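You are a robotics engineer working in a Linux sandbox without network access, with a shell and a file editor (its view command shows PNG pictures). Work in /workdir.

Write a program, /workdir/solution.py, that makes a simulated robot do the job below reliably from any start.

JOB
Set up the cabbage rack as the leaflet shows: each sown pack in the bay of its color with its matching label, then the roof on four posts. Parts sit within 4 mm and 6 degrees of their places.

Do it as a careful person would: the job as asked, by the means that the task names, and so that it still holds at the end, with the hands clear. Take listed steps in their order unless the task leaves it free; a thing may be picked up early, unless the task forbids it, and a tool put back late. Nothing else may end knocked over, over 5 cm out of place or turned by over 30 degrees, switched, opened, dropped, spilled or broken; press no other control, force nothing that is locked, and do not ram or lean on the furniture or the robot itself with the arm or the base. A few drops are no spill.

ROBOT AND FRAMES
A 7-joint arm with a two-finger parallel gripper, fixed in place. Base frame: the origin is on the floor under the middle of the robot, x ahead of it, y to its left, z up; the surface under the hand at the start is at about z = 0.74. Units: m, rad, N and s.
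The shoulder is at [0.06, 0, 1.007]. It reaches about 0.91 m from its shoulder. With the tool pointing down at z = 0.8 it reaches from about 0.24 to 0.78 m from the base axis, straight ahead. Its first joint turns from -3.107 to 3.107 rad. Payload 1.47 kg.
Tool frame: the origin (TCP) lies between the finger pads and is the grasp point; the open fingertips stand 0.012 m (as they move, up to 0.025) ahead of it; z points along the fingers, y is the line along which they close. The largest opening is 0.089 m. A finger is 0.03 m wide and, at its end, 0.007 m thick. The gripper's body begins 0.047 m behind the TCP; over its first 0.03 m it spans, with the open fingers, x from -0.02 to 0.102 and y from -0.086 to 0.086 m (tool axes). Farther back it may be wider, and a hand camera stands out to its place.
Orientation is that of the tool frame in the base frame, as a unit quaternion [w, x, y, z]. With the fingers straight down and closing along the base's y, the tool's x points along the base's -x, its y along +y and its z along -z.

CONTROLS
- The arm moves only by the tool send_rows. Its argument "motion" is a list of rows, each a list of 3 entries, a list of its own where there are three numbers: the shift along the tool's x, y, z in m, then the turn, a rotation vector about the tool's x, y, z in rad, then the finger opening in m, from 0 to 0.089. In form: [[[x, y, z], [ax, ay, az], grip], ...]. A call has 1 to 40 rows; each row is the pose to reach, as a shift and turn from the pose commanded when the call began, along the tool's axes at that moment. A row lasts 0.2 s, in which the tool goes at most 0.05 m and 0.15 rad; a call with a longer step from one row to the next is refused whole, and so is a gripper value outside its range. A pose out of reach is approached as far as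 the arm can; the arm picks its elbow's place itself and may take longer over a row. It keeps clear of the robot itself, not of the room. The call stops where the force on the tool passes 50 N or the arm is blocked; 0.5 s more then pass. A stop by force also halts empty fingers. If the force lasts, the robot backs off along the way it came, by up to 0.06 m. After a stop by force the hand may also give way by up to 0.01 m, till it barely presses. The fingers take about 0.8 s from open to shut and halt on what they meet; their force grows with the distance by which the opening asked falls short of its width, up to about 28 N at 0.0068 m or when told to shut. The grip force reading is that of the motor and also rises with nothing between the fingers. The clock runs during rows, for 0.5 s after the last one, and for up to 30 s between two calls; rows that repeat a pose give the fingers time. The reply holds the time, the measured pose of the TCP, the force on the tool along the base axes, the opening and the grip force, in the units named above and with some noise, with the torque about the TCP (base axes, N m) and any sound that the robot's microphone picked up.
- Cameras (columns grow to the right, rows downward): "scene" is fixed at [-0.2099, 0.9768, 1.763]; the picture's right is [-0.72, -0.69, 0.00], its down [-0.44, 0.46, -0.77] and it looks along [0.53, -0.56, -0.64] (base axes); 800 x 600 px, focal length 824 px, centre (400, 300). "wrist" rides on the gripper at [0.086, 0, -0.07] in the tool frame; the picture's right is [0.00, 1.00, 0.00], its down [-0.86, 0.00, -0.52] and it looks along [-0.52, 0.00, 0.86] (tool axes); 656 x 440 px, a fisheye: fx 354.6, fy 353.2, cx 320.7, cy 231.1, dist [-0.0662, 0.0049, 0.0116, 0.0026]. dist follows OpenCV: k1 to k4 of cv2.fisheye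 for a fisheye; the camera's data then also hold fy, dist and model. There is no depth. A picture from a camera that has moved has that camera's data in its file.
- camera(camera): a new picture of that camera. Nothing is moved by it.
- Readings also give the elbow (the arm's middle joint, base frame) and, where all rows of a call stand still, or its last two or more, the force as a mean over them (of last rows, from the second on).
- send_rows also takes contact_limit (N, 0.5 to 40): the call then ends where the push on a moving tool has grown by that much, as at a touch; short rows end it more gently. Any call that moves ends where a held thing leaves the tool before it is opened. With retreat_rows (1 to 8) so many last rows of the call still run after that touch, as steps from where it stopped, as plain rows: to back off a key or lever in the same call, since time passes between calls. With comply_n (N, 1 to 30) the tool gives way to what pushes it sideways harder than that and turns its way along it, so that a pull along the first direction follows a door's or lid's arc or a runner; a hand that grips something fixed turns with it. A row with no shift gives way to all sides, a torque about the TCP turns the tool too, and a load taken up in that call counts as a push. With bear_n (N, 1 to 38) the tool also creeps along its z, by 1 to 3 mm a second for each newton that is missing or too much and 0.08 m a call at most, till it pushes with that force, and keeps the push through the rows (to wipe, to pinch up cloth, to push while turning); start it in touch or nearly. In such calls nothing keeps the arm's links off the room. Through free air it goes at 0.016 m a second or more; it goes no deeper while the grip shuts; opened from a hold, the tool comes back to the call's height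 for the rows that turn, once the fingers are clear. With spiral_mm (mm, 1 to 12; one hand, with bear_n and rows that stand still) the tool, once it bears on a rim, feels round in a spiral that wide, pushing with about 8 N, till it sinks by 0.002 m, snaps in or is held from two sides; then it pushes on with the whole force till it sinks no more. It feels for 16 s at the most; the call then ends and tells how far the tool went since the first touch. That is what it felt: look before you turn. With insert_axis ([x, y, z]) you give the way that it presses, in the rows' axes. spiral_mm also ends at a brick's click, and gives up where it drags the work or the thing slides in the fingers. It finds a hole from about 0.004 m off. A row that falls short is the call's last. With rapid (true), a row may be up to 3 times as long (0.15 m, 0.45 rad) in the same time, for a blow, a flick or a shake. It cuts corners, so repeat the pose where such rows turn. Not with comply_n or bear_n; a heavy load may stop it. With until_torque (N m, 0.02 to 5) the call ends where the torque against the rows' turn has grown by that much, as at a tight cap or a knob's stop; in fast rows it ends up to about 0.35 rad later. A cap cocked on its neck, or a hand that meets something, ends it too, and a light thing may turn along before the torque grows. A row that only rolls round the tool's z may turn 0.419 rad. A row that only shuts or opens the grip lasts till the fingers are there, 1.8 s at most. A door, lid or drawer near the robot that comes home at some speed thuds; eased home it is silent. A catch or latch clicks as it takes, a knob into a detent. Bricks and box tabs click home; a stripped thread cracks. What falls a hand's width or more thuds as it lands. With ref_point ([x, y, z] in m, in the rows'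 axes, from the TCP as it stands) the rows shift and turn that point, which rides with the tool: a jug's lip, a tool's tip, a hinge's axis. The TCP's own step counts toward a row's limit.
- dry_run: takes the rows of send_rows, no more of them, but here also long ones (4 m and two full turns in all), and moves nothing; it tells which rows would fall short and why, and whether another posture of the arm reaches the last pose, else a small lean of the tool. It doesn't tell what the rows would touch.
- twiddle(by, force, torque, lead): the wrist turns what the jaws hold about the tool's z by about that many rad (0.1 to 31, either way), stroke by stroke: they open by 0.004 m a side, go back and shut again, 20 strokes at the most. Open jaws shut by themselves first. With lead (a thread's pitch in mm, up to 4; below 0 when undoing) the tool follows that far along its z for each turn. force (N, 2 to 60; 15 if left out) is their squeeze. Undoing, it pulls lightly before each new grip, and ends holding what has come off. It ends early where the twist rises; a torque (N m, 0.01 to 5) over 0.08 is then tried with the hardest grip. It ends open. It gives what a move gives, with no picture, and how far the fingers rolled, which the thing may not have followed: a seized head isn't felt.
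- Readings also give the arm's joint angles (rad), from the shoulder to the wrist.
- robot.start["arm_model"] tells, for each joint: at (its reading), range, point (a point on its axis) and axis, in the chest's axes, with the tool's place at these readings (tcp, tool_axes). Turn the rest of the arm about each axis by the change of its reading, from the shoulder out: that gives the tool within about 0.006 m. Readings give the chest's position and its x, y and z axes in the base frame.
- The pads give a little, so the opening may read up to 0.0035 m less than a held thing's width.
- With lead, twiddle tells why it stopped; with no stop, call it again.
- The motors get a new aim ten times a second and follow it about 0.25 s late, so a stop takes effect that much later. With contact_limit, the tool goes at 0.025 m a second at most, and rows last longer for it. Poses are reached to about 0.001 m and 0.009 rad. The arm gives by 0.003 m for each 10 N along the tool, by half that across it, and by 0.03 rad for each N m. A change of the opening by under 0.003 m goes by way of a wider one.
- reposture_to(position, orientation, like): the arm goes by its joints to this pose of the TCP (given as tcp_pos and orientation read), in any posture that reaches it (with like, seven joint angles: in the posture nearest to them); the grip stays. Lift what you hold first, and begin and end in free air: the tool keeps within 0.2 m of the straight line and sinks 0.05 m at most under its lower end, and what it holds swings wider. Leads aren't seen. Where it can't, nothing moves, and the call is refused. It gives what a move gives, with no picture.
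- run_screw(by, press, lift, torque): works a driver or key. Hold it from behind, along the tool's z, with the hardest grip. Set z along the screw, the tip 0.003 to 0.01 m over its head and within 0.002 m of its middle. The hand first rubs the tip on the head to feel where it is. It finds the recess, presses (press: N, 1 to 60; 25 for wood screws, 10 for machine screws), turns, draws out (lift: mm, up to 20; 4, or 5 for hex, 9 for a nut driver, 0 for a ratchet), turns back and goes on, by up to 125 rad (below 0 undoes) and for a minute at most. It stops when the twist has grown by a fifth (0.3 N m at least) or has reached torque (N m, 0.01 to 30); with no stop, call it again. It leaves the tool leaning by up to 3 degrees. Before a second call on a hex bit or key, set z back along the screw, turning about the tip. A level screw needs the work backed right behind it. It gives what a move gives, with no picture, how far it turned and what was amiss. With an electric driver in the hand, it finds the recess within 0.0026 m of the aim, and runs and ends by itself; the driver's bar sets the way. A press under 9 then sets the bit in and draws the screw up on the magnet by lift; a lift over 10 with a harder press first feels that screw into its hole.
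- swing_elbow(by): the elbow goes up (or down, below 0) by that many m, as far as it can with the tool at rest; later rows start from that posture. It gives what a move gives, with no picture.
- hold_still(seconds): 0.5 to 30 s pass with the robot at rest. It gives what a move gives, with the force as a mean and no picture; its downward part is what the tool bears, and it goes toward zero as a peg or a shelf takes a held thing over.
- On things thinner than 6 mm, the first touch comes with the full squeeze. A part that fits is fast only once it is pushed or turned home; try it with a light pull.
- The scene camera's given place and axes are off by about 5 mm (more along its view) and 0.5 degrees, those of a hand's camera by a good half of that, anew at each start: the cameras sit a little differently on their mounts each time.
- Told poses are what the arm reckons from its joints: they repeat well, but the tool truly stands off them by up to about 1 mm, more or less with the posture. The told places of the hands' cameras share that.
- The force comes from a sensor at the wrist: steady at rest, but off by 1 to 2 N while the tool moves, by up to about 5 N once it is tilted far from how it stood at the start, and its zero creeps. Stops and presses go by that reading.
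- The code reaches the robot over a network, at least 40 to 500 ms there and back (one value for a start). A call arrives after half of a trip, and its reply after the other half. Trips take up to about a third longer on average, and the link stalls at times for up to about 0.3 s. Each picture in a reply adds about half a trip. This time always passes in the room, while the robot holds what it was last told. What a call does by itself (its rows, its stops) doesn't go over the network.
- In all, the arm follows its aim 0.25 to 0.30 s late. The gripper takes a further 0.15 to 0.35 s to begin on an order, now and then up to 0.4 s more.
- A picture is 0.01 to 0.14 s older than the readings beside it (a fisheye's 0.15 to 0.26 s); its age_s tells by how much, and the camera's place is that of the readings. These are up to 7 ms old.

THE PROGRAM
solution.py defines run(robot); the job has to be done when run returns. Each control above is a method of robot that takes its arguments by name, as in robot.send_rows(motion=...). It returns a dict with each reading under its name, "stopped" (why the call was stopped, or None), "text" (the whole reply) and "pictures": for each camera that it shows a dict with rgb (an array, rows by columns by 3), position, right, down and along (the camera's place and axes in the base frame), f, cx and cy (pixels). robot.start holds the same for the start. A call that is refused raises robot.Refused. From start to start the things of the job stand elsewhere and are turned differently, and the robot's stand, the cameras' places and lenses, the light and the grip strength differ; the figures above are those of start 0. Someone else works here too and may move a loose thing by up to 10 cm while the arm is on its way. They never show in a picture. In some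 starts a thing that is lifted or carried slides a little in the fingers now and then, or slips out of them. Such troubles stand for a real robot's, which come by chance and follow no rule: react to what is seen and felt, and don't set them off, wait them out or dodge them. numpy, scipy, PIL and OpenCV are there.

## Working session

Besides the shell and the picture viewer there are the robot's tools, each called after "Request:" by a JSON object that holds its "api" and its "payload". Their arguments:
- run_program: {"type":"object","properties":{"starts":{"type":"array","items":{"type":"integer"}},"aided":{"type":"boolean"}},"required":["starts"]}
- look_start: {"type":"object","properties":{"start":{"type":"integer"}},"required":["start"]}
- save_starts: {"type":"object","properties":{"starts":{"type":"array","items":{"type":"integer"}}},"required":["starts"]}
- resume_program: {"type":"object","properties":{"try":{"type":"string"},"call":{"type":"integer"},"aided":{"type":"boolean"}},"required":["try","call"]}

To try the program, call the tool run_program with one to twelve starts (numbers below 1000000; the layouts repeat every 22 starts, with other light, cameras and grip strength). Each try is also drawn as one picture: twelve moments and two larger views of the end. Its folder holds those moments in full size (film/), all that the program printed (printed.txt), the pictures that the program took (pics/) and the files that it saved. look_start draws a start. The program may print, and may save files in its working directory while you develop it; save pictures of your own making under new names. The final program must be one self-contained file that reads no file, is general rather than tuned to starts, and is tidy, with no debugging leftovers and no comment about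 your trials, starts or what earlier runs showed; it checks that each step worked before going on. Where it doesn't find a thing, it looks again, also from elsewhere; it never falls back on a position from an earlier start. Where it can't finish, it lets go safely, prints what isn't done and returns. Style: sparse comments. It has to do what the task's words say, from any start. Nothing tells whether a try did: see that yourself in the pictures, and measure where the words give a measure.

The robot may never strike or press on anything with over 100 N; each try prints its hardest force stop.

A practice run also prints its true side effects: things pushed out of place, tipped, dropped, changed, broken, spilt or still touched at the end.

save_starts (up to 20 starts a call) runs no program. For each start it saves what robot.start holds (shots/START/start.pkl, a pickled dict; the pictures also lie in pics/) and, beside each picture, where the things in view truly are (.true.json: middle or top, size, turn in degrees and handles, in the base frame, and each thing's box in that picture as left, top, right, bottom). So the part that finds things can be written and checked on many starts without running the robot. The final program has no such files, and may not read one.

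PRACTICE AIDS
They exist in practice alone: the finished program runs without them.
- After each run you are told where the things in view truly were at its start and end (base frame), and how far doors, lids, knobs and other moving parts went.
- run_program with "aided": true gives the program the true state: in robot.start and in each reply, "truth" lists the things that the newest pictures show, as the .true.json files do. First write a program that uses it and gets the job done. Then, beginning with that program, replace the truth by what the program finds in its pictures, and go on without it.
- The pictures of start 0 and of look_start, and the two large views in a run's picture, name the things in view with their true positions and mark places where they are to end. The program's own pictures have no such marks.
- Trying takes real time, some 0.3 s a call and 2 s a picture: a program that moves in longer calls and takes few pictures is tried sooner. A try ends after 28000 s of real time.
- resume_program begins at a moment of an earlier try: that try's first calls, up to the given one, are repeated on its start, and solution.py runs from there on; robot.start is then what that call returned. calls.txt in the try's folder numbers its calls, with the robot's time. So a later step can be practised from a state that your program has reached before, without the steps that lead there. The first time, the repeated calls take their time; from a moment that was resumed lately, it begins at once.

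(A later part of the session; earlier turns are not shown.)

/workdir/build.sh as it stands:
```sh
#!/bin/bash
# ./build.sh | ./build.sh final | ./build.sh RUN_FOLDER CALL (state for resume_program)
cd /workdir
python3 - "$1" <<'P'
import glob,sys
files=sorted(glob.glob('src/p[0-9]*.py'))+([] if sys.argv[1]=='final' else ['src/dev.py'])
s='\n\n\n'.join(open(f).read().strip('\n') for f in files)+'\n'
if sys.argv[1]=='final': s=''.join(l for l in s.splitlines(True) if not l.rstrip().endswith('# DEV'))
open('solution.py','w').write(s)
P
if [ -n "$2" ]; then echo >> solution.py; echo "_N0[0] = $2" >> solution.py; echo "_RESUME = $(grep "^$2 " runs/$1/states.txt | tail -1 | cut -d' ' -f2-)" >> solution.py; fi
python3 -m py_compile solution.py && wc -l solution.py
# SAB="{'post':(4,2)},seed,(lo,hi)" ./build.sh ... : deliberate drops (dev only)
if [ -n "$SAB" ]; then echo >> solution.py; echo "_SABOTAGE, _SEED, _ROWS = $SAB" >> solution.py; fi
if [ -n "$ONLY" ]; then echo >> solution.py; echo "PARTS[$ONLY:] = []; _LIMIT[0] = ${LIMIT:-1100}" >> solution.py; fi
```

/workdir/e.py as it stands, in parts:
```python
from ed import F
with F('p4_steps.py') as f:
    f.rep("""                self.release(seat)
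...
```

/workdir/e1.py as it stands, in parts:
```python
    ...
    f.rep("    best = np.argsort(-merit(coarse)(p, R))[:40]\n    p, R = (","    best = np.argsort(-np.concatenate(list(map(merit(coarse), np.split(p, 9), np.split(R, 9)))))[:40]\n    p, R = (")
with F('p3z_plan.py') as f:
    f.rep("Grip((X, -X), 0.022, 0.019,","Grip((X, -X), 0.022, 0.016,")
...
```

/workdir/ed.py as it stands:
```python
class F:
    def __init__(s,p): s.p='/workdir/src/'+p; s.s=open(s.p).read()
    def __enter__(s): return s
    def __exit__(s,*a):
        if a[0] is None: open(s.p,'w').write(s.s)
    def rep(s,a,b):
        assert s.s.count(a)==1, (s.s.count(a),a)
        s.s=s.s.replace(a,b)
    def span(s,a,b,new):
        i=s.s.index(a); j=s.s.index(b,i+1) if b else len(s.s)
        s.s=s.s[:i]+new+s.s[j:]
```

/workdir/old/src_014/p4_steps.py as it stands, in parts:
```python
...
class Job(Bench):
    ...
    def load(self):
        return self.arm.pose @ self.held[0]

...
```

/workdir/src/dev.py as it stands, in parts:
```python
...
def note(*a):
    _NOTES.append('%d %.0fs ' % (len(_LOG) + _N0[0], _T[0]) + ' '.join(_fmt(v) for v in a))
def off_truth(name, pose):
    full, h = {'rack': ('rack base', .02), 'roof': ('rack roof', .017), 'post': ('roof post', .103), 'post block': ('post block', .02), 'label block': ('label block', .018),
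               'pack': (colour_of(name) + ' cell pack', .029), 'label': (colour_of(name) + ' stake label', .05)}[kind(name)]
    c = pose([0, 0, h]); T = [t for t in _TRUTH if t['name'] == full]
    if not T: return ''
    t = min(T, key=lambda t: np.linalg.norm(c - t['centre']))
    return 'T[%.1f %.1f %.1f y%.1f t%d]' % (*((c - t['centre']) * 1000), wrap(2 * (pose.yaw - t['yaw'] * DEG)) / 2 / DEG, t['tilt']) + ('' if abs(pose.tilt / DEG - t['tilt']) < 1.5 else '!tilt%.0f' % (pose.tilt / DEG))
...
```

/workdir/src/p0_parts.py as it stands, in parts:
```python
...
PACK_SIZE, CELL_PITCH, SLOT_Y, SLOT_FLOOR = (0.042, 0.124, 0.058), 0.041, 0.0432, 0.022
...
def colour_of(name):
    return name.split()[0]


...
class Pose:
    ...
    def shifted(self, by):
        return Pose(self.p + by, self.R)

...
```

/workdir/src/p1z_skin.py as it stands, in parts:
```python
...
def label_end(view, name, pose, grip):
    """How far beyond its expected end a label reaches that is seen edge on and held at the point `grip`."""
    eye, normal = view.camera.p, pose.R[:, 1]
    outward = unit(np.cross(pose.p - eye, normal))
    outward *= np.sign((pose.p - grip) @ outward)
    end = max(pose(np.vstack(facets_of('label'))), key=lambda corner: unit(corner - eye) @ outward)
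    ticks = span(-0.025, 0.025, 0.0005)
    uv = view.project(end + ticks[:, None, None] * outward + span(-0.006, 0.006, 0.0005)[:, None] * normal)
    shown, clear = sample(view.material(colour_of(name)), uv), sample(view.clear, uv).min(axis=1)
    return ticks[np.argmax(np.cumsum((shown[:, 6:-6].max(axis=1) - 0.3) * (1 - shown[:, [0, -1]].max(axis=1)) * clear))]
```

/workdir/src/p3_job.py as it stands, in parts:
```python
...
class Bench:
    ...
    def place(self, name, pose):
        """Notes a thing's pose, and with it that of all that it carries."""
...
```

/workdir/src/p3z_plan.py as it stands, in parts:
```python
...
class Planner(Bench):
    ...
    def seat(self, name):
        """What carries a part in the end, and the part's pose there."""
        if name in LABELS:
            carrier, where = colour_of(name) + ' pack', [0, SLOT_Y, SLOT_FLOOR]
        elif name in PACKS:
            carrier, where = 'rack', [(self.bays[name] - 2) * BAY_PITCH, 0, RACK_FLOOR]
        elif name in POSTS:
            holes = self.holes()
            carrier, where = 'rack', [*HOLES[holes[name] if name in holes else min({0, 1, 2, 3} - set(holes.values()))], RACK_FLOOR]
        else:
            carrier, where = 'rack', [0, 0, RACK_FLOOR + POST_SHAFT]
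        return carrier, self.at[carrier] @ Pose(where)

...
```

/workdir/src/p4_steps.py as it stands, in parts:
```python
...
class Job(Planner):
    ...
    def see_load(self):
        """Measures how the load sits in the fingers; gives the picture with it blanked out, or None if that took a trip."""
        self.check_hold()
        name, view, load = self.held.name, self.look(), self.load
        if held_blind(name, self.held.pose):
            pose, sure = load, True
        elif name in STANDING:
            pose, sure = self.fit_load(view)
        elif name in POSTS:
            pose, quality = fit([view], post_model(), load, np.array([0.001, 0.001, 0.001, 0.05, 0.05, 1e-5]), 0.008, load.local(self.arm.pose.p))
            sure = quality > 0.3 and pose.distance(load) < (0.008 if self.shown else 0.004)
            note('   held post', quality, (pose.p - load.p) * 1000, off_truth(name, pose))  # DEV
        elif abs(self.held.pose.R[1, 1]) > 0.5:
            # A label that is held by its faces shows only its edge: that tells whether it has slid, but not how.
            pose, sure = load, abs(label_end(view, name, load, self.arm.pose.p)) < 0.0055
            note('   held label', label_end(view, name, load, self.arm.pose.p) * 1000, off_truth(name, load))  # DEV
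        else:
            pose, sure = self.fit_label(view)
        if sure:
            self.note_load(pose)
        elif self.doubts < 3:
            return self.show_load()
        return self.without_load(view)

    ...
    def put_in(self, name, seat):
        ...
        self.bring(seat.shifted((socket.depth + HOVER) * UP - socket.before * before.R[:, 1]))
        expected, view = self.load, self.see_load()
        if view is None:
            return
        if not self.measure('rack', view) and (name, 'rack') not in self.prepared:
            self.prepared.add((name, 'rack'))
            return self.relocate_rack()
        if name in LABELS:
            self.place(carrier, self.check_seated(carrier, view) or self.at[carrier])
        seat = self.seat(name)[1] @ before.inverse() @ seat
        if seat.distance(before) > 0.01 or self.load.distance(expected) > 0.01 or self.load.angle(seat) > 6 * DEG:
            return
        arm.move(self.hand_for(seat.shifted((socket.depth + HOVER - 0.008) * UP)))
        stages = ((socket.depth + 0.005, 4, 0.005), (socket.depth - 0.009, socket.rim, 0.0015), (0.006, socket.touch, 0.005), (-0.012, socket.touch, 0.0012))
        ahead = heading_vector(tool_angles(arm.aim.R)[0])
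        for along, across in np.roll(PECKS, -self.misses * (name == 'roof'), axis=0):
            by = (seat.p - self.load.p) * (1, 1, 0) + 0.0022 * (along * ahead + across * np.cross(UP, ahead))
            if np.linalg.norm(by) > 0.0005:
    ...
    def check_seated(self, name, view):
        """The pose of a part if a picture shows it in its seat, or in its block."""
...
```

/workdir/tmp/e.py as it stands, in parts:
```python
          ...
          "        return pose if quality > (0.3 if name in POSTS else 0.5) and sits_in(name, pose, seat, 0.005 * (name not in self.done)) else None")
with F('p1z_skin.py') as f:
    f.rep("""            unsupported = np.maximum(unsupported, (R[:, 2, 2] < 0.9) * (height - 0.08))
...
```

```bash
cd /workdir && python - <<'P'
from ed import F
with F('p1z_skin.py') as f:
    f.rep('''"""How far beyond its expected end a label reaches that is seen edge on and held at the point `grip`."""''','''"""How far, as a vector, a label that is seen edge on and held at the point `grip` reaches beyond its expected end."""''')
    f.rep("    return ticks[np.argmax(np.cumsum((shown[:, 6:-6].max(axis=1) - 0.3) * (1 - shown[:, [0, -1]].max(axis=1)) * clear))]",
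          "    return outward * ticks[np.argmax(np.cumsum((shown[:, 6:-6].max(axis=1) - 0.3) * (1 - shown[:, [0, -1]].max(axis=1)) * clear))]")
with F('p4_steps.py') as f:
    f.rep("""            # A label that is held by its faces shows only its edge: that tells whether it has slid, but not how.
            pose, sure = load, abs(label_end(view, name, load, self.arm.pose.p)) < 0.0055
            note('   held label', label_end(view, name, load, self.arm.pose.p) * 1000, off_truth(name, load))  # DEV
""","""            # A label that is held by its faces shows only its edge: a small offset is taken as sideways, a large one is a slide.
            beyond = label_end(view, name, load, self.arm.pose.p)
            pose, sure = load @ Pose(np.clip(1.3 * beyond @ load.R[:, 0], -0.004, 0.004) * X), np.linalg.norm(beyond) < 0.0054
            note('   held label', np.linalg.norm(beyond) * 1000, (pose.p - load.p) * 1000, off_truth(name, pose))  # DEV
""")
    f.rep("""            self.place(carrier, self.check_seated(carrier, view) or self.at[carrier])
""","""            # A label draws its light pack along, so it is aimed partway to where the two belong.
            pack = self.check_seated(carrier, view) or self.at[carrier]
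            astray = pack(SLOT) - self.seat(carrier)[1](SLOT)
            self.place(carrier, pack.shifted(-np.clip(astray / 2, -0.001, 0.001) * (1, 1, 0)))
""")
with F('p3z_plan.py') as f:
    f.rep("colour_of(name) + ' pack', [0, SLOT_Y, SLOT_FLOOR]","colour_of(name) + ' pack', SLOT")
P
grep -n "SLOT_Y\|SLOT_FLOOR\|label_end" src/*.py
```

```text
src/p0_parts.py:27:PACK_SIZE, CELL_PITCH, SLOT_Y, SLOT_FLOOR = (0.042, 0.124, 0.058), 0.041, 0.0432, 0.022
src/p1_vision.py:239:    model.rectangle(0, SLOT_Y, top, 0.017, 0.0062, on_soil, HIDDEN, 0.003, corner=0.007)
src/p1_vision.py:240:    model.rectangle(0, SLOT_Y, top, 0.014, 0.0035, on_soil, HIDDEN, 0.003, hollow=True, corner=0.004)
src/p1z_skin.py:35:        slot = soil & (abs(y - SLOT_Y) < 0.0062)
src/p1z_skin.py:209:def label_end(view, name, pose, grip):
src/p4_steps.py:177:            beyond = label_end(view, name, load, self.arm.pose.p)
```

```bash
cd /workdir && python - <<'P'
from ed import F
with F('p0_parts.py') as f:
    f.rep("""PACK_SIZE, CELL_PITCH, SLOT_Y, SLOT_FLOOR = (0.042, 0.124, 0.058), 0.041, 0.0432, 0.022
PACK_TAPER = 0.007
""","""PACK_SIZE, PACK_TAPER, CELL_PITCH, SLOT_Y = (0.042, 0.124, 0.058), 0.007, 0.041, 0.0432
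SLOT_FLOOR = (0.0, SLOT_Y, 0.022)
""")
with F('p3z_plan.py') as f:
    f.rep("' pack', SLOT\n","' pack', SLOT_FLOOR\n")
with F('p4_steps.py') as f:
    f.rep("pack(SLOT) - self.seat(carrier)[1](SLOT)","pack(SLOT_FLOOR) - self.seat(carrier)[1](SLOT_FLOOR)")
P
grep -n "SLOT" src/*.py | cut -c1-150; ONLY=10 LIMIT=1250 ./build.sh && tail -2 solution.py
```

```text
src/p0_parts.py:27:PACK_SIZE, PACK_TAPER, CELL_PITCH, SLOT_Y = (0.042, 0.124, 0.058), 0.007, 0.041, 0.0432
src/p0_parts.py:28:SLOT_FLOOR = (0.0, SLOT_Y, 0.022)
src/p1_vision.py:239:    model.rectangle(0, SLOT_Y, top, 0.017, 0.0062, on_soil, HIDDEN, 0.003, corner=0.007)
src/p1_vision.py:240:    model.rectangle(0, SLOT_Y, top, 0.014, 0.0035, on_soil, HIDDEN, 0.003, hollow=True, corner=0.004)
src/p1z_skin.py:35:        slot = soil & (abs(y - SLOT_Y) < 0.0062)
src/p3z_plan.py:112:            carrier, where = colour_of(name) + ' pack', SLOT_FLOOR
src/p4_steps.py:327:            astray = pack(SLOT_FLOOR) - self.seat(carrier)[1](SLOT_FLOOR)
2305 solution.py

PARTS[10:] = []; _LIMIT[0] = 1250
```

Request:
{"api": "run_program", "payload": {"starts": [196,197,198,199,200,201,202,203,204,205,206,207], "aided": true}}

```text
start 196: the program ran to its end; ended at 524 s after 238 calls; force stops 0; side effects: none; picture: runs/050_start196/film.png
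truly, at the start (base frame, m): rack base middle [0.574, -0.003, 0.76], turned -90.0 degrees; green cell pack middle [0.562, 0.333, 0.769], turned -89.0 degrees; green stake label middle [0.435, -0.301, 0.796], turned -80.0 degrees; red cell pack middle [0.354, 0.312, 0.769], turned 62.0 degrees; red stake label middle [0.418, -0.206, 0.796], turned -80.0 degrees; yellow cell pack middle [0.452, 0.454, 0.769], turned 23.0 degrees; yellow stake label middle [0.44, -0.332, 0.796], turned -80.0 degrees; blue cell pack middle [0.642, 0.244, 0.769], turned -63.0 degrees; blue stake label middle [0.421, -0.238, 0.796], turned -80.0 degrees; purple cell pack middle [0.686, 0.412, 0.769], turned 9.0 degrees; purple stake label middle [0.426, -0.269, 0.796], turned -80.0 degrees; roof post middle [0.606, -0.223, 0.849], turned -82.0 degrees; roof post middle [0.613, -0.27, 0.849], turned -82.0 degrees; roof post middle [0.62, -0.318, 0.849], turned -82.0 degrees; roof post middle [0.627, -0.365, 0.849], turned -82.0 degrees; rack roof middle [0.369, 0.039, 0.757], turned -88.0 degrees
truly, at the end (base frame, m): rack base middle [0.574, -0.003, 0.76], turned -90.0 degrees; green cell pack middle [0.575, 0.113, 0.779], turned -90.0 degrees; green stake label middle [0.618, 0.114, 0.822], turned -90.0 degrees; red cell pack middle [0.574, 0.054, 0.779], turned -90.0 degrees; red stake label middle [0.617, 0.055, 0.822], turned -90.0 degrees; yellow cell pack middle [0.575, -0.001, 0.779], turned -90.0 degrees; yellow stake label middle [0.618, -0.001, 0.822], turned -90.0 degrees; blue cell pack middle [0.575, -0.06, 0.779], turned -90.0 degrees; blue stake label middle [0.617, -0.06, 0.822], turned -90.0 degrees; purple cell pack middle [0.574, -0.119, 0.779], turned -90.0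 degrees; purple stake label middle [0.616, -0.119, 0.822], turned 90.0 degrees; roof post middle [0.606, -0.223, 0.849], turned -82.0 degrees; roof post middle [0.613, -0.27, 0.849], turned -82.0 degrees; roof post middle [0.62, -0.318, 0.849], turned -82.0 degrees; roof post middle [0.627, -0.365, 0.849], turned -82.0 degrees; rack roof middle [0.369, 0.039, 0.757], turned -88.0 degrees
The cabbage rack is set up.

start 197: the program ran to its end; ended at 460 s after 213 calls; force stops 0; side effects: none; picture: runs/050_start197/film.png
truly, at the start (base frame, m): rack base middle [0.546, 0.075, 0.76], turned -86.0 degrees; green cell pack middle [0.597, 0.578, 0.769], turned -103.0 degrees; green stake label middle [0.351, -0.259, 0.796], turned -88.0 degrees; red cell pack middle [0.346, 0.328, 0.769], turned -76.0 degrees; red stake label middle [0.348, -0.163, 0.796], turned -88.0 degrees; yellow cell pack middle [0.57, 0.448, 0.769], turned 158.0 degrees; yellow stake label middle [0.352, -0.291, 0.796], turned -88.0 degrees; blue cell pack middle [0.592, 0.335, 0.769], turned -90.0 degrees; blue stake label middle [0.346, -0.195, 0.796], turned -88.0 degrees; purple cell pack middle [0.399, 0.447, 0.769], turned -93.0 degrees; purple stake label middle [0.347, -0.227, 0.796], turned -88.0 degrees; roof post middle [0.506, -0.19, 0.849], turned -58.0 degrees; roof post middle [0.531, -0.231, 0.849], turned -58.0 degrees; roof post middle [0.556, -0.272, 0.849], turned -58.0 degrees; roof post middle [0.581, -0.313, 0.849], turned -58.0 degrees; rack roof middle [0.351, 0.083, 0.757], turned -86.0 degrees
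truly, at the end (base frame, m): rack base middle [0.546, 0.075, 0.76], turned -86.0 degrees; green cell pack middle [0.538, 0.19, 0.779], turned -85.0 degrees; green stake label middle [0.58, 0.193, 0.822], turned -85.0 degrees; red cell pack middle [0.543, 0.132, 0.779], turned -85.0 degrees; red stake label middle [0.586, 0.137, 0.822], turned -85.0 degrees; yellow cell pack middle [0.548, 0.075, 0.779], turned -86.0 degrees; yellow stake label middle [0.589, 0.078, 0.822], turned -86.0 degrees; blue cell pack middle [0.553, 0.016, 0.779], turned -86.0 degrees; blue stake label middle [0.596, 0.02, 0.822], turned -86.0 degrees; purple cell pack middle [0.556, -0.041, 0.779], turned -86.0 degrees; purple stake label middle [0.599, -0.037, 0.822], turned -86.0 degrees; roof post middle [0.506, -0.19, 0.849], turned -58.0 degrees; roof post middle [0.531, -0.231, 0.849], turned -58.0 degrees; roof post middle [0.556, -0.272, 0.849], turned -58.0 degrees; roof post middle [0.581, -0.313, 0.849], turned -58.0 degrees; rack roof middle [0.351, 0.083, 0.757], turned -86.0 degrees
The cabbage rack is set up.

start 198: the program ran to its end; ended at 425 s after 223 calls; force stops 0; side effects: none; picture: runs/050_start198/film.png
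truly, at the start (base frame, m): rack base middle [0.547, 0.089, 0.76], turned -95.0 degrees; green cell pack middle [0.6, 0.431, 0.769], turned 80.0 degrees; green stake label middle [0.403, -0.245, 0.796], turned -119.0 degrees; red cell pack middle [0.388, 0.521, 0.769], turned 84.0 degrees; red stake label middle [0.45, -0.161, 0.796], turned -119.0 degrees; yellow cell pack middle [0.659, 0.564, 0.769], turned 53.0 degrees; yellow stake label middle [0.387, -0.273, 0.796], turned -119.0 degrees; blue cell pack middle [0.582, 0.323, 0.769], turned -81.0 degrees; blue stake label middle [0.432, -0.188, 0.796], turned -119.0 degrees; purple cell pack middle [0.427, 0.364, 0.769], turned 177.0 degrees; purple stake label middle [0.416, -0.215, 0.796], turned -119.0 degrees; roof post middle [0.624, -0.166, 0.849], turned -68.0 degrees; roof post middle [0.642, -0.211, 0.849], turned -68.0 degrees; roof post middle [0.66, -0.255, 0.849], turned -68.0 degrees; roof post middle [0.678, -0.299, 0.849], turned -68.0 degrees; rack roof middle [0.347, 0.102, 0.757], turned -90.0 degrees
truly, at the end (base frame, m): rack base middle [0.547, 0.089, 0.76], turned -95.0 degrees; green cell pack middle [0.558, 0.204, 0.779], turned -95.0 degrees; green stake label middle [0.601, 0.2, 0.822], turned -95.0 degrees; red cell pack middle [0.552, 0.147, 0.779], turned -96.0 degrees; red stake label middle [0.597, 0.143, 0.822], turned -96.0 degrees; yellow cell pack middle [0.549, 0.088, 0.779], turned -96.0 degrees; yellow stake label middle [0.593, 0.084, 0.822], turned -96.0 degrees; blue cell pack middle [0.542, 0.031, 0.779], turned -95.0 degrees; blue stake label middle [0.586, 0.026, 0.822], turned -95.0 degrees; purple cell pack middle [0.537, -0.027, 0.779], turned -95.0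 degrees; purple stake label middle [0.581, -0.03, 0.822], turned -95.0 degrees; roof post middle [0.624, -0.166, 0.849], turned -68.0 degrees; roof post middle [0.642, -0.211, 0.849], turned -68.0 degrees; roof post middle [0.66, -0.255, 0.849], turned -68.0 degrees; roof post middle [0.678, -0.299, 0.849], turned -68.0 degrees; rack roof middle [0.347, 0.102, 0.757], turned -90.0 degrees
The cabbage rack is set up.

start 199: the program ran to its end; ended at 431 s after 225 calls; force stops 0; side effects: none; picture: runs/050_start199/film.png
truly, at the start (base frame, m): rack base middle [0.615, 0.179, 0.76], turned -85.0 degrees; green cell pack middle [0.636, 0.527, 0.769], turned 107.0 degrees; green stake label middle [0.45, -0.135, 0.796], turned -57.0 degrees; red cell pack middle [0.493, 0.448, 0.769], turned -134.0 degrees; red stake label middle [0.397, -0.055, 0.796], turned -57.0 degrees; yellow cell pack middle [0.67, 0.635, 0.769], turned -91.0 degrees; yellow stake label middle [0.467, -0.162, 0.796], turned -57.0 degrees; blue cell pack middle [0.632, 0.442, 0.769], turned -89.0 degrees; blue stake label middle [0.412, -0.083, 0.796], turned -57.0 degrees; purple cell pack middle [0.425, 0.623, 0.769], turned 22.0 degrees; purple stake label middle [0.43, -0.11, 0.796], turned -57.0 degrees; roof post middle [0.624, -0.078, 0.849], turned -73.0 degrees; roof post middle [0.638, -0.124, 0.849], turned -73.0 degrees; roof post middle [0.652, -0.17, 0.849], turned -73.0 degrees; roof post middle [0.666, -0.216, 0.849], turned -73.0 degrees; rack roof middle [0.407, 0.18, 0.757], turned -94.0 degrees
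truly, at the end (base frame, m): rack base middle [0.615, 0.179, 0.76], turned -85.0 degrees; green cell pack middle [0.604, 0.295, 0.779], turned -85.0 degrees; green stake label middle [0.647, 0.3, 0.822], turned -85.0 degrees; red cell pack middle [0.61, 0.238, 0.779], turned -85.0 degrees; red stake label middle [0.654, 0.243, 0.822], turned -85.0 degrees; yellow cell pack middle [0.616, 0.179, 0.779], turned -85.0 degrees; yellow stake label middle [0.657, 0.184, 0.822], turned -84.0 degrees; blue cell pack middle [0.621, 0.121, 0.779], turned -85.0 degrees; blue stake label middle [0.665, 0.125, 0.822], turned -84.0 degrees; purple cell pack middle [0.626, 0.062, 0.779], turned -85.0 degrees; purple stake label middle [0.669, 0.068, 0.822], turned -85.0 degrees; roof post middle [0.624, -0.078, 0.849], turned -73.0 degrees; roof post middle [0.638, -0.124, 0.849], turned -73.0 degrees; roof post middle [0.652, -0.17, 0.849], turned -73.0 degrees; roof post middle [0.666, -0.216, 0.849], turned -73.0 degrees; rack roof middle [0.407, 0.18, 0.757], turned -94.0 degrees
The cabbage rack is set up.

start 200: the program ran to its end; ended at 453 s after 230 calls; force stops 0; side effects: none; picture: runs/050_start200/film.png
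truly, at the start (base frame, m): rack base middle [0.638, 0.131, 0.76], turned -94.0 degrees; green cell pack middle [0.805, 0.399, 0.769], turned 13.0 degrees; green stake label middle [0.422, -0.201, 0.796], turned -83.0 degrees; red cell pack middle [0.568, 0.494, 0.769], turned 18.0 degrees; red stake label middle [0.41, -0.105, 0.796], turned -83.0 degrees; yellow cell pack middle [0.702, 0.536, 0.769], turned -102.0 degrees; yellow stake label middle [0.426, -0.232, 0.796], turned -83.0 degrees; blue cell pack middle [0.629, 0.363, 0.769], turned -91.0 degrees; blue stake label middle [0.411, -0.137, 0.796], turned -83.0 degrees; purple cell pack middle [0.409, 0.531, 0.769], turned 21.0 degrees; purple stake label middle [0.416, -0.169, 0.796], turned -83.0 degrees; roof post middle [0.582, -0.141, 0.849], turned -59.0 degrees; roof post middle [0.607, -0.182, 0.849], turned -59.0 degrees; roof post middle [0.632, -0.223, 0.849], turned -59.0 degrees; roof post middle [0.656, -0.264, 0.849], turned -59.0 degrees; rack roof middle [0.403, 0.152, 0.757], turned -88.0 degrees
truly, at the end (base frame, m): rack base middle [0.638, 0.131, 0.76], turned -94.0 degrees; green cell pack middle [0.648, 0.247, 0.779], turned -94.0 degrees; green stake label middle [0.69, 0.244, 0.822], turned -94.0 degrees; red cell pack middle [0.643, 0.188, 0.779], turned -94.0 degrees; red stake label middle [0.686, 0.186, 0.822], turned -94.0 degrees; yellow cell pack middle [0.64, 0.13, 0.779], turned -94.0 degrees; yellow stake label middle [0.684, 0.127, 0.822], turned -94.0 degrees; blue cell pack middle [0.633, 0.073, 0.779], turned -93.0 degrees; blue stake label middle [0.677, 0.07, 0.822], turned -93.0 degrees; purple cell pack middle [0.629, 0.015, 0.779], turned -94.0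 degrees; purple stake label middle [0.672, 0.012, 0.822], turned -94.0 degrees; roof post middle [0.582, -0.141, 0.849], turned -59.0 degrees; roof post middle [0.607, -0.182, 0.849], turned -59.0 degrees; roof post middle [0.632, -0.223, 0.849], turned -59.0 degrees; roof post middle [0.656, -0.264, 0.849], turned -59.0 degrees; rack roof middle [0.403, 0.152, 0.757], turned -88.0 degrees
The cabbage rack is set up.

start 201: the program ran to its end; ended at 412 s after 218 calls; force stops 0; side effects: none; picture: runs/050_start201/film.png
truly, at the start (base frame, m): rack base middle [0.615, 0.122, 0.76], turned -88.0 degrees; green cell pack middle [0.53, 0.532, 0.769], turned -179.0 degrees; green stake label middle [0.486, -0.203, 0.796], turned -94.0 degrees; red cell pack middle [0.411, 0.412, 0.769], turned -87.0 degrees; red stake label middle [0.493, -0.107, 0.796], turned -94.0 degrees; yellow cell pack middle [0.724, 0.578, 0.769], turned 81.0 degrees; yellow stake label middle [0.484, -0.235, 0.796], turned -94.0 degrees; blue cell pack middle [0.63, 0.351, 0.769], turned -93.0 degrees; blue stake label middle [0.488, -0.139, 0.796], turned -94.0 degrees; purple cell pack middle [0.442, 0.561, 0.769], turned 179.0 degrees; purple stake label middle [0.486, -0.171, 0.796], turned -94.0 degrees; roof post middle [0.605, -0.131, 0.849], turned -99.0 degrees; roof post middle [0.598, -0.179, 0.849], turned -99.0 degrees; roof post middle [0.59, -0.226, 0.849], turned -99.0 degrees; roof post middle [0.583, -0.274, 0.849], turned -99.0 degrees; rack roof middle [0.416, 0.169, 0.757], turned -93.0 degrees
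truly, at the end (base frame, m): rack base middle [0.615, 0.122, 0.76], turned -88.0 degrees; green cell pack middle [0.61, 0.238, 0.779], turned -88.0 degrees; green stake label middle [0.652, 0.239, 0.822], turned -88.0 degrees; red cell pack middle [0.613, 0.178, 0.779], turned -88.0 degrees; red stake label middle [0.656, 0.181, 0.822], turned -87.0 degrees; yellow cell pack middle [0.616, 0.122, 0.779], turned -88.0 degrees; yellow stake label middle [0.658, 0.124, 0.822], turned -88.0 degrees; blue cell pack middle [0.618, 0.064, 0.779], turned -88.0 degrees; blue stake label middle [0.662, 0.065, 0.822], turned -88.0 degrees; purple cell pack middle [0.621, 0.005, 0.779], turned -88.0 degrees; purple stake label middle [0.664, 0.007, 0.822], turned -88.0 degrees; roof post middle [0.605, -0.131, 0.849], turned -99.0 degrees; roof post middle [0.598, -0.179, 0.849], turned -99.0 degrees; roof post middle [0.59, -0.226, 0.849], turned -99.0 degrees; roof post middle [0.583, -0.274, 0.849], turned -99.0 degrees; rack roof middle [0.416, 0.169, 0.757], turned -93.0 degrees
The cabbage rack is set up.

start 202: the program ran to its end; ended at 399 s after 211 calls; force stops 0; side effects: none; picture: runs/050_start202/film.png
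truly, at the start (base frame, m): rack base middle [0.598, 0.078, 0.76], turned -98.0 degrees; green cell pack middle [0.624, 0.445, 0.769], turned -84.0 degrees; green stake label middle [0.388, -0.211, 0.796], turned -87.0 degrees; red cell pack middle [0.38, 0.362, 0.769], turned -117.0 degrees; red stake label middle [0.382, -0.115, 0.796], turned -87.0 degrees; yellow cell pack middle [0.677, 0.532, 0.769], turned -95.0 degrees; yellow stake label middle [0.389, -0.243, 0.796], turned -87.0 degrees; blue cell pack middle [0.667, 0.338, 0.769], turned -54.0 degrees; blue stake label middle [0.382, -0.148, 0.796], turned -87.0 degrees; purple cell pack middle [0.439, 0.567, 0.769], turned 100.0 degrees; purple stake label middle [0.383, -0.18, 0.796], turned -87.0 degrees; roof post middle [0.596, -0.199, 0.849], turned -83.0 degrees; roof post middle [0.603, -0.247, 0.849], turned -83.0 degrees; roof post middle [0.609, -0.294, 0.849], turned -83.0 degrees; roof post middle [0.615, -0.342, 0.849], turned -83.0 degrees; rack roof middle [0.406, 0.11, 0.757], turned -90.0 degrees
truly, at the end (base frame, m): rack base middle [0.598, 0.078, 0.76], turned -98.0 degrees; green cell pack middle [0.616, 0.193, 0.779], turned -98.0 degrees; green stake label middle [0.658, 0.186, 0.822], turned -98.0 degrees; red cell pack middle [0.606, 0.136, 0.779], turned -99.0 degrees; red stake label middle [0.649, 0.13, 0.822], turned -99.0 degrees; yellow cell pack middle [0.6, 0.079, 0.779], turned -98.0 degrees; yellow stake label middle [0.641, 0.073, 0.822], turned -99.0 degrees; blue cell pack middle [0.589, 0.02, 0.779], turned -98.0 degrees; blue stake label middle [0.632, 0.013, 0.822], turned -97.0 degrees; purple cell pack middle [0.581, -0.037, 0.779], turned -99.0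 degrees; purple stake label middle [0.624, -0.044, 0.822], turned -99.0 degrees; roof post middle [0.596, -0.199, 0.849], turned -83.0 degrees; roof post middle [0.603, -0.247, 0.849], turned -83.0 degrees; roof post middle [0.609, -0.294, 0.849], turned -83.0 degrees; roof post middle [0.615, -0.342, 0.849], turned -83.0 degrees; rack roof middle [0.406, 0.11, 0.757], turned -90.0 degrees
The cabbage rack is set up.

start 203: the program ran to its end; ended at 448 s after 222 calls; force stops 0; side effects: none; picture: runs/050_start203/film.png
truly, at the start (base frame, m): rack base middle [0.559, 0.045, 0.76], turned -94.0 degrees; green cell pack middle [0.66, 0.446, 0.769], turned 123.0 degrees; green stake label middle [0.468, -0.314, 0.796], turned -98.0 degrees; red cell pack middle [0.409, 0.274, 0.769], turned -87.0 degrees; red stake label middle [0.482, -0.219, 0.796], turned -98.0 degrees; yellow cell pack middle [0.46, 0.549, 0.769], turned -103.0 degrees; yellow stake label middle [0.463, -0.346, 0.796], turned -98.0 degrees; blue cell pack middle [0.581, 0.312, 0.769], turned -78.0 degrees; blue stake label middle [0.474, -0.251, 0.796], turned -98.0 degrees; purple cell pack middle [0.42, 0.422, 0.769], turned -126.0 degrees; purple stake label middle [0.47, -0.282, 0.796], turned -98.0 degrees; roof post middle [0.665, -0.214, 0.849], turned -95.0 degrees; roof post middle [0.66, -0.262, 0.849], turned -95.0 degrees; roof post middle [0.656, -0.309, 0.849], turned -95.0 degrees; roof post middle [0.652, -0.357, 0.849], turned -95.0 degrees; rack roof middle [0.337, 0.013, 0.757], turned -95.0 degrees
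truly, at the end (base frame, m): rack base middle [0.559, 0.045, 0.76], turned -94.0 degrees; green cell pack middle [0.567, 0.161, 0.779], turned -94.0 degrees; green stake label middle [0.61, 0.157, 0.822], turned -94.0 degrees; red cell pack middle [0.563, 0.102, 0.779], turned -94.0 degrees; red stake label middle [0.606, 0.099, 0.822], turned -94.0 degrees; yellow cell pack middle [0.558, 0.045, 0.779], turned -94.0 degrees; yellow stake label middle [0.6, 0.042, 0.822], turned -94.0 degrees; blue cell pack middle [0.554, -0.013, 0.779], turned -94.0 degrees; blue stake label middle [0.598, -0.017, 0.822], turned -94.0 degrees; purple cell pack middle [0.551, -0.071, 0.779], turned -94.0 degrees; purple stake label middle [0.594, -0.074, 0.822], turned -94.0 degrees; roof post middle [0.665, -0.214, 0.849], turned -95.0 degrees; roof post middle [0.66, -0.262, 0.849], turned -95.0 degrees; roof post middle [0.656, -0.309, 0.849], turned -95.0 degrees; roof post middle [0.652, -0.357, 0.849], turned -95.0 degrees; rack roof middle [0.337, 0.013, 0.757], turned -95.0 degrees
The cabbage rack is set up.

start 204: the program ran to its end; ended at 654 s after 278 calls; force stops 0; side effects: none; picture: runs/050_start204/film.png
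truly, at the start (base frame, m): rack base middle [0.605, 0.059, 0.76], turned -93.0 degrees; green cell pack middle [0.711, 0.494, 0.769], turned 74.0 degrees; green stake label middle [0.463, -0.278, 0.796], turned -100.0 degrees; red cell pack middle [0.42, 0.333, 0.769], turned -103.0 degrees; red stake label middle [0.479, -0.184, 0.796], turned -100.0 degrees; yellow cell pack middle [0.546, 0.44, 0.769], turned 7.0 degrees; yellow stake label middle [0.457, -0.31, 0.796], turned -100.0 degrees; blue cell pack middle [0.679, 0.36, 0.769], turned 0.0 degrees; blue stake label middle [0.471, -0.215, 0.796], turned -100.0 degrees; purple cell pack middle [0.438, 0.475, 0.769], turned -164.0 degrees; purple stake label middle [0.466, -0.246, 0.796], turned -100.0 degrees; roof post middle [0.594, -0.197, 0.849], turned -99.0 degrees; roof post middle [0.587, -0.244, 0.849], turned -99.0 degrees; roof post middle [0.58, -0.292, 0.849], turned -99.0 degrees; roof post middle [0.573, -0.339, 0.849], turned -99.0 degrees; rack roof middle [0.413, 0.098, 0.757], turned -90.0 degrees
truly, at the end (base frame, m): rack base middle [0.605, 0.059, 0.76], turned -93.0 degrees; green cell pack middle [0.612, 0.175, 0.779], turned -93.0 degrees; green stake label middle [0.656, 0.172, 0.822], turned -93.0 degrees; red cell pack middle [0.608, 0.116, 0.779], turned -93.0 degrees; red stake label middle [0.651, 0.114, 0.822], turned -93.0 degrees; yellow cell pack middle [0.606, 0.06, 0.779], turned -93.0 degrees; yellow stake label middle [0.648, 0.058, 0.822], turned -93.0 degrees; blue cell pack middle [0.603, 0.001, 0.779], turned -93.0 degrees; blue stake label middle [0.647, -0.002, 0.822], turned -93.0 degrees; purple cell pack middle [0.599, -0.058, 0.779], turned -93.0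 degrees; purple stake label middle [0.642, -0.06, 0.822], turned -93.0 degrees; roof post middle [0.594, -0.197, 0.849], turned -99.0 degrees; roof post middle [0.587, -0.244, 0.849], turned -99.0 degrees; roof post middle [0.58, -0.292, 0.849], turned -99.0 degrees; roof post middle [0.573, -0.339, 0.849], turned -99.0 degrees; rack roof middle [0.413, 0.098, 0.757], turned -90.0 degrees
The cabbage rack is set up.

start 205: the program ran to its end; ended at 434 s after 225 calls; force stops 0; side effects: none; picture: runs/050_start205/film.png
truly, at the start (base frame, m): rack base middle [0.564, 0.216, 0.76], turned -87.0 degrees; green cell pack middle [0.591, 0.523, 0.769], turned -98.0 degrees; green stake label middle [0.346, -0.117, 0.796], turned -113.0 degrees; red cell pack middle [0.381, 0.446, 0.769], turned 77.0 degrees; red stake label middle [0.382, -0.029, 0.796], turned -113.0 degrees; yellow cell pack middle [0.687, 0.615, 0.769], turned 116.0 degrees; yellow stake label middle [0.333, -0.147, 0.796], turned -113.0 degrees; blue cell pack middle [0.557, 0.438, 0.769], turned -88.0 degrees; blue stake label middle [0.368, -0.057, 0.796], turned -113.0 degrees; purple cell pack middle [0.365, 0.586, 0.769], turned 33.0 degrees; purple stake label middle [0.355, -0.087, 0.796], turned -113.0 degrees; roof post middle [0.599, -0.087, 0.849], turned -64.0 degrees; roof post middle [0.62, -0.13, 0.849], turned -64.0 degrees; roof post middle [0.641, -0.173, 0.849], turned -64.0 degrees; roof post middle [0.662, -0.216, 0.849], turned -64.0 degrees; rack roof middle [0.384, 0.209, 0.757], turned -92.0 degrees
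truly, at the end (base frame, m): rack base middle [0.564, 0.216, 0.76], turned -87.0 degrees; green cell pack middle [0.557, 0.332, 0.779], turned -87.0 degrees; green stake label middle [0.601, 0.335, 0.822], turned -87.0 degrees; red cell pack middle [0.561, 0.275, 0.779], turned -86.0 degrees; red stake label middle [0.605, 0.278, 0.822], turned -86.0 degrees; yellow cell pack middle [0.564, 0.216, 0.779], turned -87.0 degrees; yellow stake label middle [0.607, 0.219, 0.822], turned -87.0 degrees; blue cell pack middle [0.567, 0.157, 0.779], turned -87.0 degrees; blue stake label middle [0.611, 0.161, 0.822], turned -87.0 degrees; purple cell pack middle [0.569, 0.101, 0.779], turned -87.0 degrees; purple stake label middle [0.612, 0.103, 0.822], turned -87.0 degrees; roof post middle [0.599, -0.087, 0.849], turned -64.0 degrees; roof post middle [0.62, -0.13, 0.849], turned -64.0 degrees; roof post middle [0.641, -0.173, 0.849], turned -64.0 degrees; roof post middle [0.662, -0.216, 0.849], turned -64.0 degrees; rack roof middle [0.384, 0.209, 0.757], turned -92.0 degrees
The cabbage rack is set up.

start 206: the program ran to its end; ended at 597 s after 280 calls; force stops 0; side effects: none; picture: runs/050_start206/film.png
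truly, at the start (base frame, m): rack base middle [0.566, 0.021, 0.76], turned -92.0 degrees; green cell pack middle [0.654, 0.354, 0.769], turned 95.0 degrees; green stake label middle [0.362, -0.271, 0.796], turned -117.0 degrees; red cell pack middle [0.364, 0.305, 0.769], turned -86.0 degrees; red stake label middle [0.405, -0.185, 0.796], turned -117.0 degrees; yellow cell pack middle [0.51, 0.552, 0.769], turned 109.0 degrees; yellow stake label middle [0.348, -0.3, 0.796], turned -117.0 degrees; blue cell pack middle [0.511, 0.287, 0.769], turned -97.0 degrees; blue stake label middle [0.388, -0.213, 0.796], turned -117.0 degrees; purple cell pack middle [0.385, 0.429, 0.769], turned 102.0 degrees; purple stake label middle [0.374, -0.241, 0.796], turned -117.0 degrees; roof post middle [0.647, -0.232, 0.849], turned -111.0 degrees; roof post middle [0.63, -0.277, 0.849], turned -111.0 degrees; roof post middle [0.613, -0.322, 0.849], turned -111.0 degrees; roof post middle [0.595, -0.367, 0.849], turned -111.0 degrees; rack roof middle [0.39, 0.052, 0.757], turned -93.0 degrees
truly, at the end (base frame, m): rack base middle [0.566, 0.021, 0.76], turned -92.0 degrees; green cell pack middle [0.571, 0.137, 0.779], turned -91.0 degrees; green stake label middle [0.613, 0.136, 0.822], turned -91.0 degrees; red cell pack middle [0.569, 0.08, 0.779], turned -92.0 degrees; red stake label middle [0.613, 0.079, 0.822], turned -92.0 degrees; yellow cell pack middle [0.568, 0.021, 0.779], turned -92.0 degrees; yellow stake label middle [0.611, 0.021, 0.822], turned -92.0 degrees; blue cell pack middle [0.565, -0.038, 0.779], turned -92.0 degrees; blue stake label middle [0.608, -0.04, 0.822], turned -92.0 degrees; purple cell pack middle [0.565, -0.095, 0.779], turned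 -92.0 degrees; purple stake label middle [0.608, -0.095, 0.822], turned -92.0 degrees; roof post middle [0.647, -0.232, 0.849], turned -111.0 degrees; roof post middle [0.63, -0.277, 0.849], turned -111.0 degrees; roof post middle [0.613, -0.322, 0.849], turned -111.0 degrees; roof post middle [0.595, -0.367, 0.849], turned -111.0 degrees; rack roof middle [0.39, 0.052, 0.757], turned -93.0 degrees
The cabbage rack is set up.

start 207: the program ran to its end; ended at 469 s after 220 calls; force stops 0; side effects: none; picture: runs/050_start207/film.png
truly, at the start (base frame, m): rack base middle [0.545, 0.163, 0.76], turned -93.0 degrees; green cell pack middle [0.475, 0.465, 0.769], turned -87.0 degrees; green stake label middle [0.324, -0.164, 0.796], turned -87.0 degrees; red cell pack middle [0.395, 0.398, 0.769], turned -87.0 degrees; red stake label middle [0.319, -0.068, 0.796], turned -87.0 degrees; yellow cell pack middle [0.57, 0.582, 0.769], turned 110.0 degrees; yellow stake label middle [0.325, -0.196, 0.796], turned -87.0 degrees; blue cell pack middle [0.603, 0.402, 0.769], turned -88.0 degrees; blue stake label middle [0.318, -0.1, 0.796], turned -87.0 degrees; purple cell pack middle [0.383, 0.61, 0.769], turned -13.0 degrees; purple stake label middle [0.319, -0.132, 0.796], turned -87.0 degrees; roof post middle [0.649, -0.116, 0.849], turned -118.0 degrees; roof post middle [0.627, -0.159, 0.849], turned -118.0 degrees; roof post middle [0.604, -0.201, 0.849], turned -118.0 degrees; roof post middle [0.582, -0.243, 0.849], turned -118.0 degrees; rack roof middle [0.362, 0.169, 0.757], turned -86.0 degrees
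truly, at the end (base frame, m): rack base middle [0.545, 0.163, 0.76], turned -93.0 degrees; green cell pack middle [0.552, 0.279, 0.779], turned -94.0 degrees; green stake label middle [0.595, 0.276, 0.822], turned -94.0 degrees; red cell pack middle [0.548, 0.22, 0.779], turned -93.0 degrees; red stake label middle [0.592, 0.217, 0.822], turned -93.0 degrees; yellow cell pack middle [0.546, 0.163, 0.779], turned -93.0 degrees; yellow stake label middle [0.589, 0.162, 0.822], turned -93.0 degrees; blue cell pack middle [0.542, 0.104, 0.779], turned -94.0 degrees; blue stake label middle [0.584, 0.101, 0.822], turned -94.0 degrees; purple cell pack middle [0.539, 0.046, 0.779], turned -94.0 degrees; purple stake label middle [0.581, 0.044, 0.822], turned -94.0 degrees; roof post middle [0.649, -0.116, 0.849], turned -118.0 degrees; roof post middle [0.627, -0.159, 0.849], turned -118.0 degrees; roof post middle [0.604, -0.201, 0.849], turned -118.0 degrees; roof post middle [0.582, -0.243, 0.849], turned -118.0 degrees; rack roof middle [0.362, 0.169, 0.757], turned -86.0 degrees
The cabbage rack is set up.
```

```bash
cd /workdir; python tend.py 050 | tail -n +2; for s in $(seq 196 207); do echo "== $s: $(grep -E "SETBACK|CRASH|LOST|nudge|shown|straighten" runs/050_start$s/notes.txt | cut -c1-110 | tr '\n' '|')"; done; grep -h "held label [0-9]" runs/050_start*/notes.txt | awk '{print $5}' | sort -n | uniq -c | tr '\n' ' '
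```

```text
pack x y yaw | label in pack x y | label in rack x y | tilt
green 12 mean [-0.1  0.5  0.1  0.1 -0.3 -0.   0.2  0.8] sd [0.3 1.  0.5 0.7 0.7 0.8 1.1 0.9] max pack 1.9 inpack 1.3 inrack 2.2, >3.5: 0 >4: 0
red 12 mean [ 0.3  0.2  0.  -0.6  0.4 -0.3  0.7  0.6] sd [1.  0.4 0.6 0.6 0.7 1.1 0.7 0.8] max pack 2.0 inpack 2.1 inrack 2.7, >3.5: 0 >4: 0
yellow 12 mean [-0.2  1.2 -0.1 -0.5 -0.7 -0.7  0.5  0.9] sd [0.8 0.9 0.3 0.6 1.  0.9 1.4 0.8] max pack 2.2 inpack 2.4 inrack 3.2, >3.5: 0 >4: 0
blue 12 mean [0.4 0.4 0.  0.2 0.4 0.7 0.8 0.6] sd [0.6 1.1 0.4 0.8 0.8 0.9 1.1 0.6] max pack 3.2 inpack 1.9 inrack 2.9, >3.5: 0 >4: 0
purple 12 mean [ 0.5  0.4 -0.2 -0.6 -0.2  0.   0.3  0.6] sd [0.6 1.2 0.4 0.7 0.5 0.8 1.3 0.9] max pack 3.0 inpack 2.2 inrack 3.2, >3.5: 0 >4: 0
(array([0., 1., 2.]), array([31, 16, 13]))
050_start197 blue [ 1.3  2.9  0.  -1.  -0.   0.4  2.8  0. ]
050_start206 purple [-0.   3.   0.  -1.5 -0.2 -1.5  2.8  0. ]
== 196: 26 74s SETBACK the arm was stopped on its way|27 75s LOST red pack [0.48 0.216 0.805]|41 104s SETBACK the arm was stopped on its way|42 105s LOST red pack [0.558 0.0942 0.806]|
== 197: 
== 198: 
== 199: 
== 200: 
== 201: 
== 202: 
== 203: 
== 204: 42 99s SETBACK the arm was stopped on its way|43 100s LOST purple pack [0.438 0.475 0.77]|114 254s SETBACK the arm was stopped on its way|115 256s LOST green pack [0.585 0.368 0.765]|
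== 205: 
== 206: 103 218s SETBACK the arm was stopped on its way|104 219s LOST yellow pack [0.605 0.279 0.835]|187 400s    shown 0.933 [-1.67 -0.905 -0.289 6.22 -2.32 8.17] 0.703 [0.889 0.0056 -19.7] [-0.109 -0.416 -0.72]|229 486s    shown 0.924 [-1.59 -0.441 -1.27 6.07 -1.76 8.12] 0.724 [-1.29 -1.27 -20.8] [-0.974 1 0.0435] T[0.5|
== 207: 
      1 0.5      12 1      15 1.5      15 2       5 2.5       1 3       1 3.5       1 7.5       1 10 
```

```bash
cd /workdir && ./build.sh final && rm -rf old/src_051 && cp -r src old/src_051 && cp solution.py old/solution_051.py && grep -cE 'note\(|DEV|truth|sabotage|lean_it|checkpoint|open\(|traceback|PARTS\[10' solution.py; diff old/solution_049.py solution.py
```

```text
2177 solution.py
0
27,28c27,28
< PACK_SIZE, CELL_PITCH, SLOT_Y, SLOT_FLOOR = (0.042, 0.124, 0.058), 0.041, 0.0432, 0.022
< PACK_TAPER = 0.007
---
> PACK_SIZE, PACK_TAPER, CELL_PITCH, SLOT_Y = (0.042, 0.124, 0.058), 0.007, 0.041, 0.0432
> SLOT_FLOOR = (0.0, SLOT_Y, 0.022)
820c820
<     """How far beyond its expected end a label reaches that is seen edge on and held at the point `grip`."""
---
>     """How far, as a vector, a label that is seen edge on and held at the point `grip` reaches beyond its expected end."""
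828c828
<     return ticks[np.argmax(np.cumsum((shown[:, 6:-6].max(axis=1) - 0.3) * (1 - shown[:, [0, -1]].max(axis=1)) * clear))]
---
>     return outward * ticks[np.argmax(np.cumsum((shown[:, 6:-6].max(axis=1) - 0.3) * (1 - shown[:, [0, -1]].max(axis=1)) * clear))]
1504c1504
<             carrier, where = colour_of(name) + ' pack', [0, SLOT_Y, SLOT_FLOOR]
---
>             carrier, where = colour_of(name) + ' pack', SLOT_FLOOR
1821,1822c1821,1823
<             # A label that is held by its faces shows only its edge: that tells whether it has slid, but not how.
<             pose, sure = load, abs(label_end(view, name, load, self.arm.pose.p)) < 0.0055
---
>             # A label that is held by its faces shows only its edge: a small offset is taken as sideways, a large one is a slide.
>             beyond = label_end(view, name, load, self.arm.pose.p)
>             pose, sure = load @ Pose(np.clip(1.3 * beyond @ load.R[:, 0], -0.004, 0.004) * X), np.linalg.norm(beyond) < 0.0054
1963c1964,1967
<             self.place(carrier, self.check_seated(carrier, view) or self.at[carrier])
---
>             # A label draws its light pack along, so it is aimed partway to where the two belong.
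>             pack = self.check_seated(carrier, view) or self.at[carrier]
>             astray = pack(SLOT_FLOOR) - self.seat(carrier)[1](SLOT_FLOOR)
>             self.place(carrier, pack.shifted(-np.clip(astray / 2, -0.001, 0.001) * (1, 1, 0)))
```

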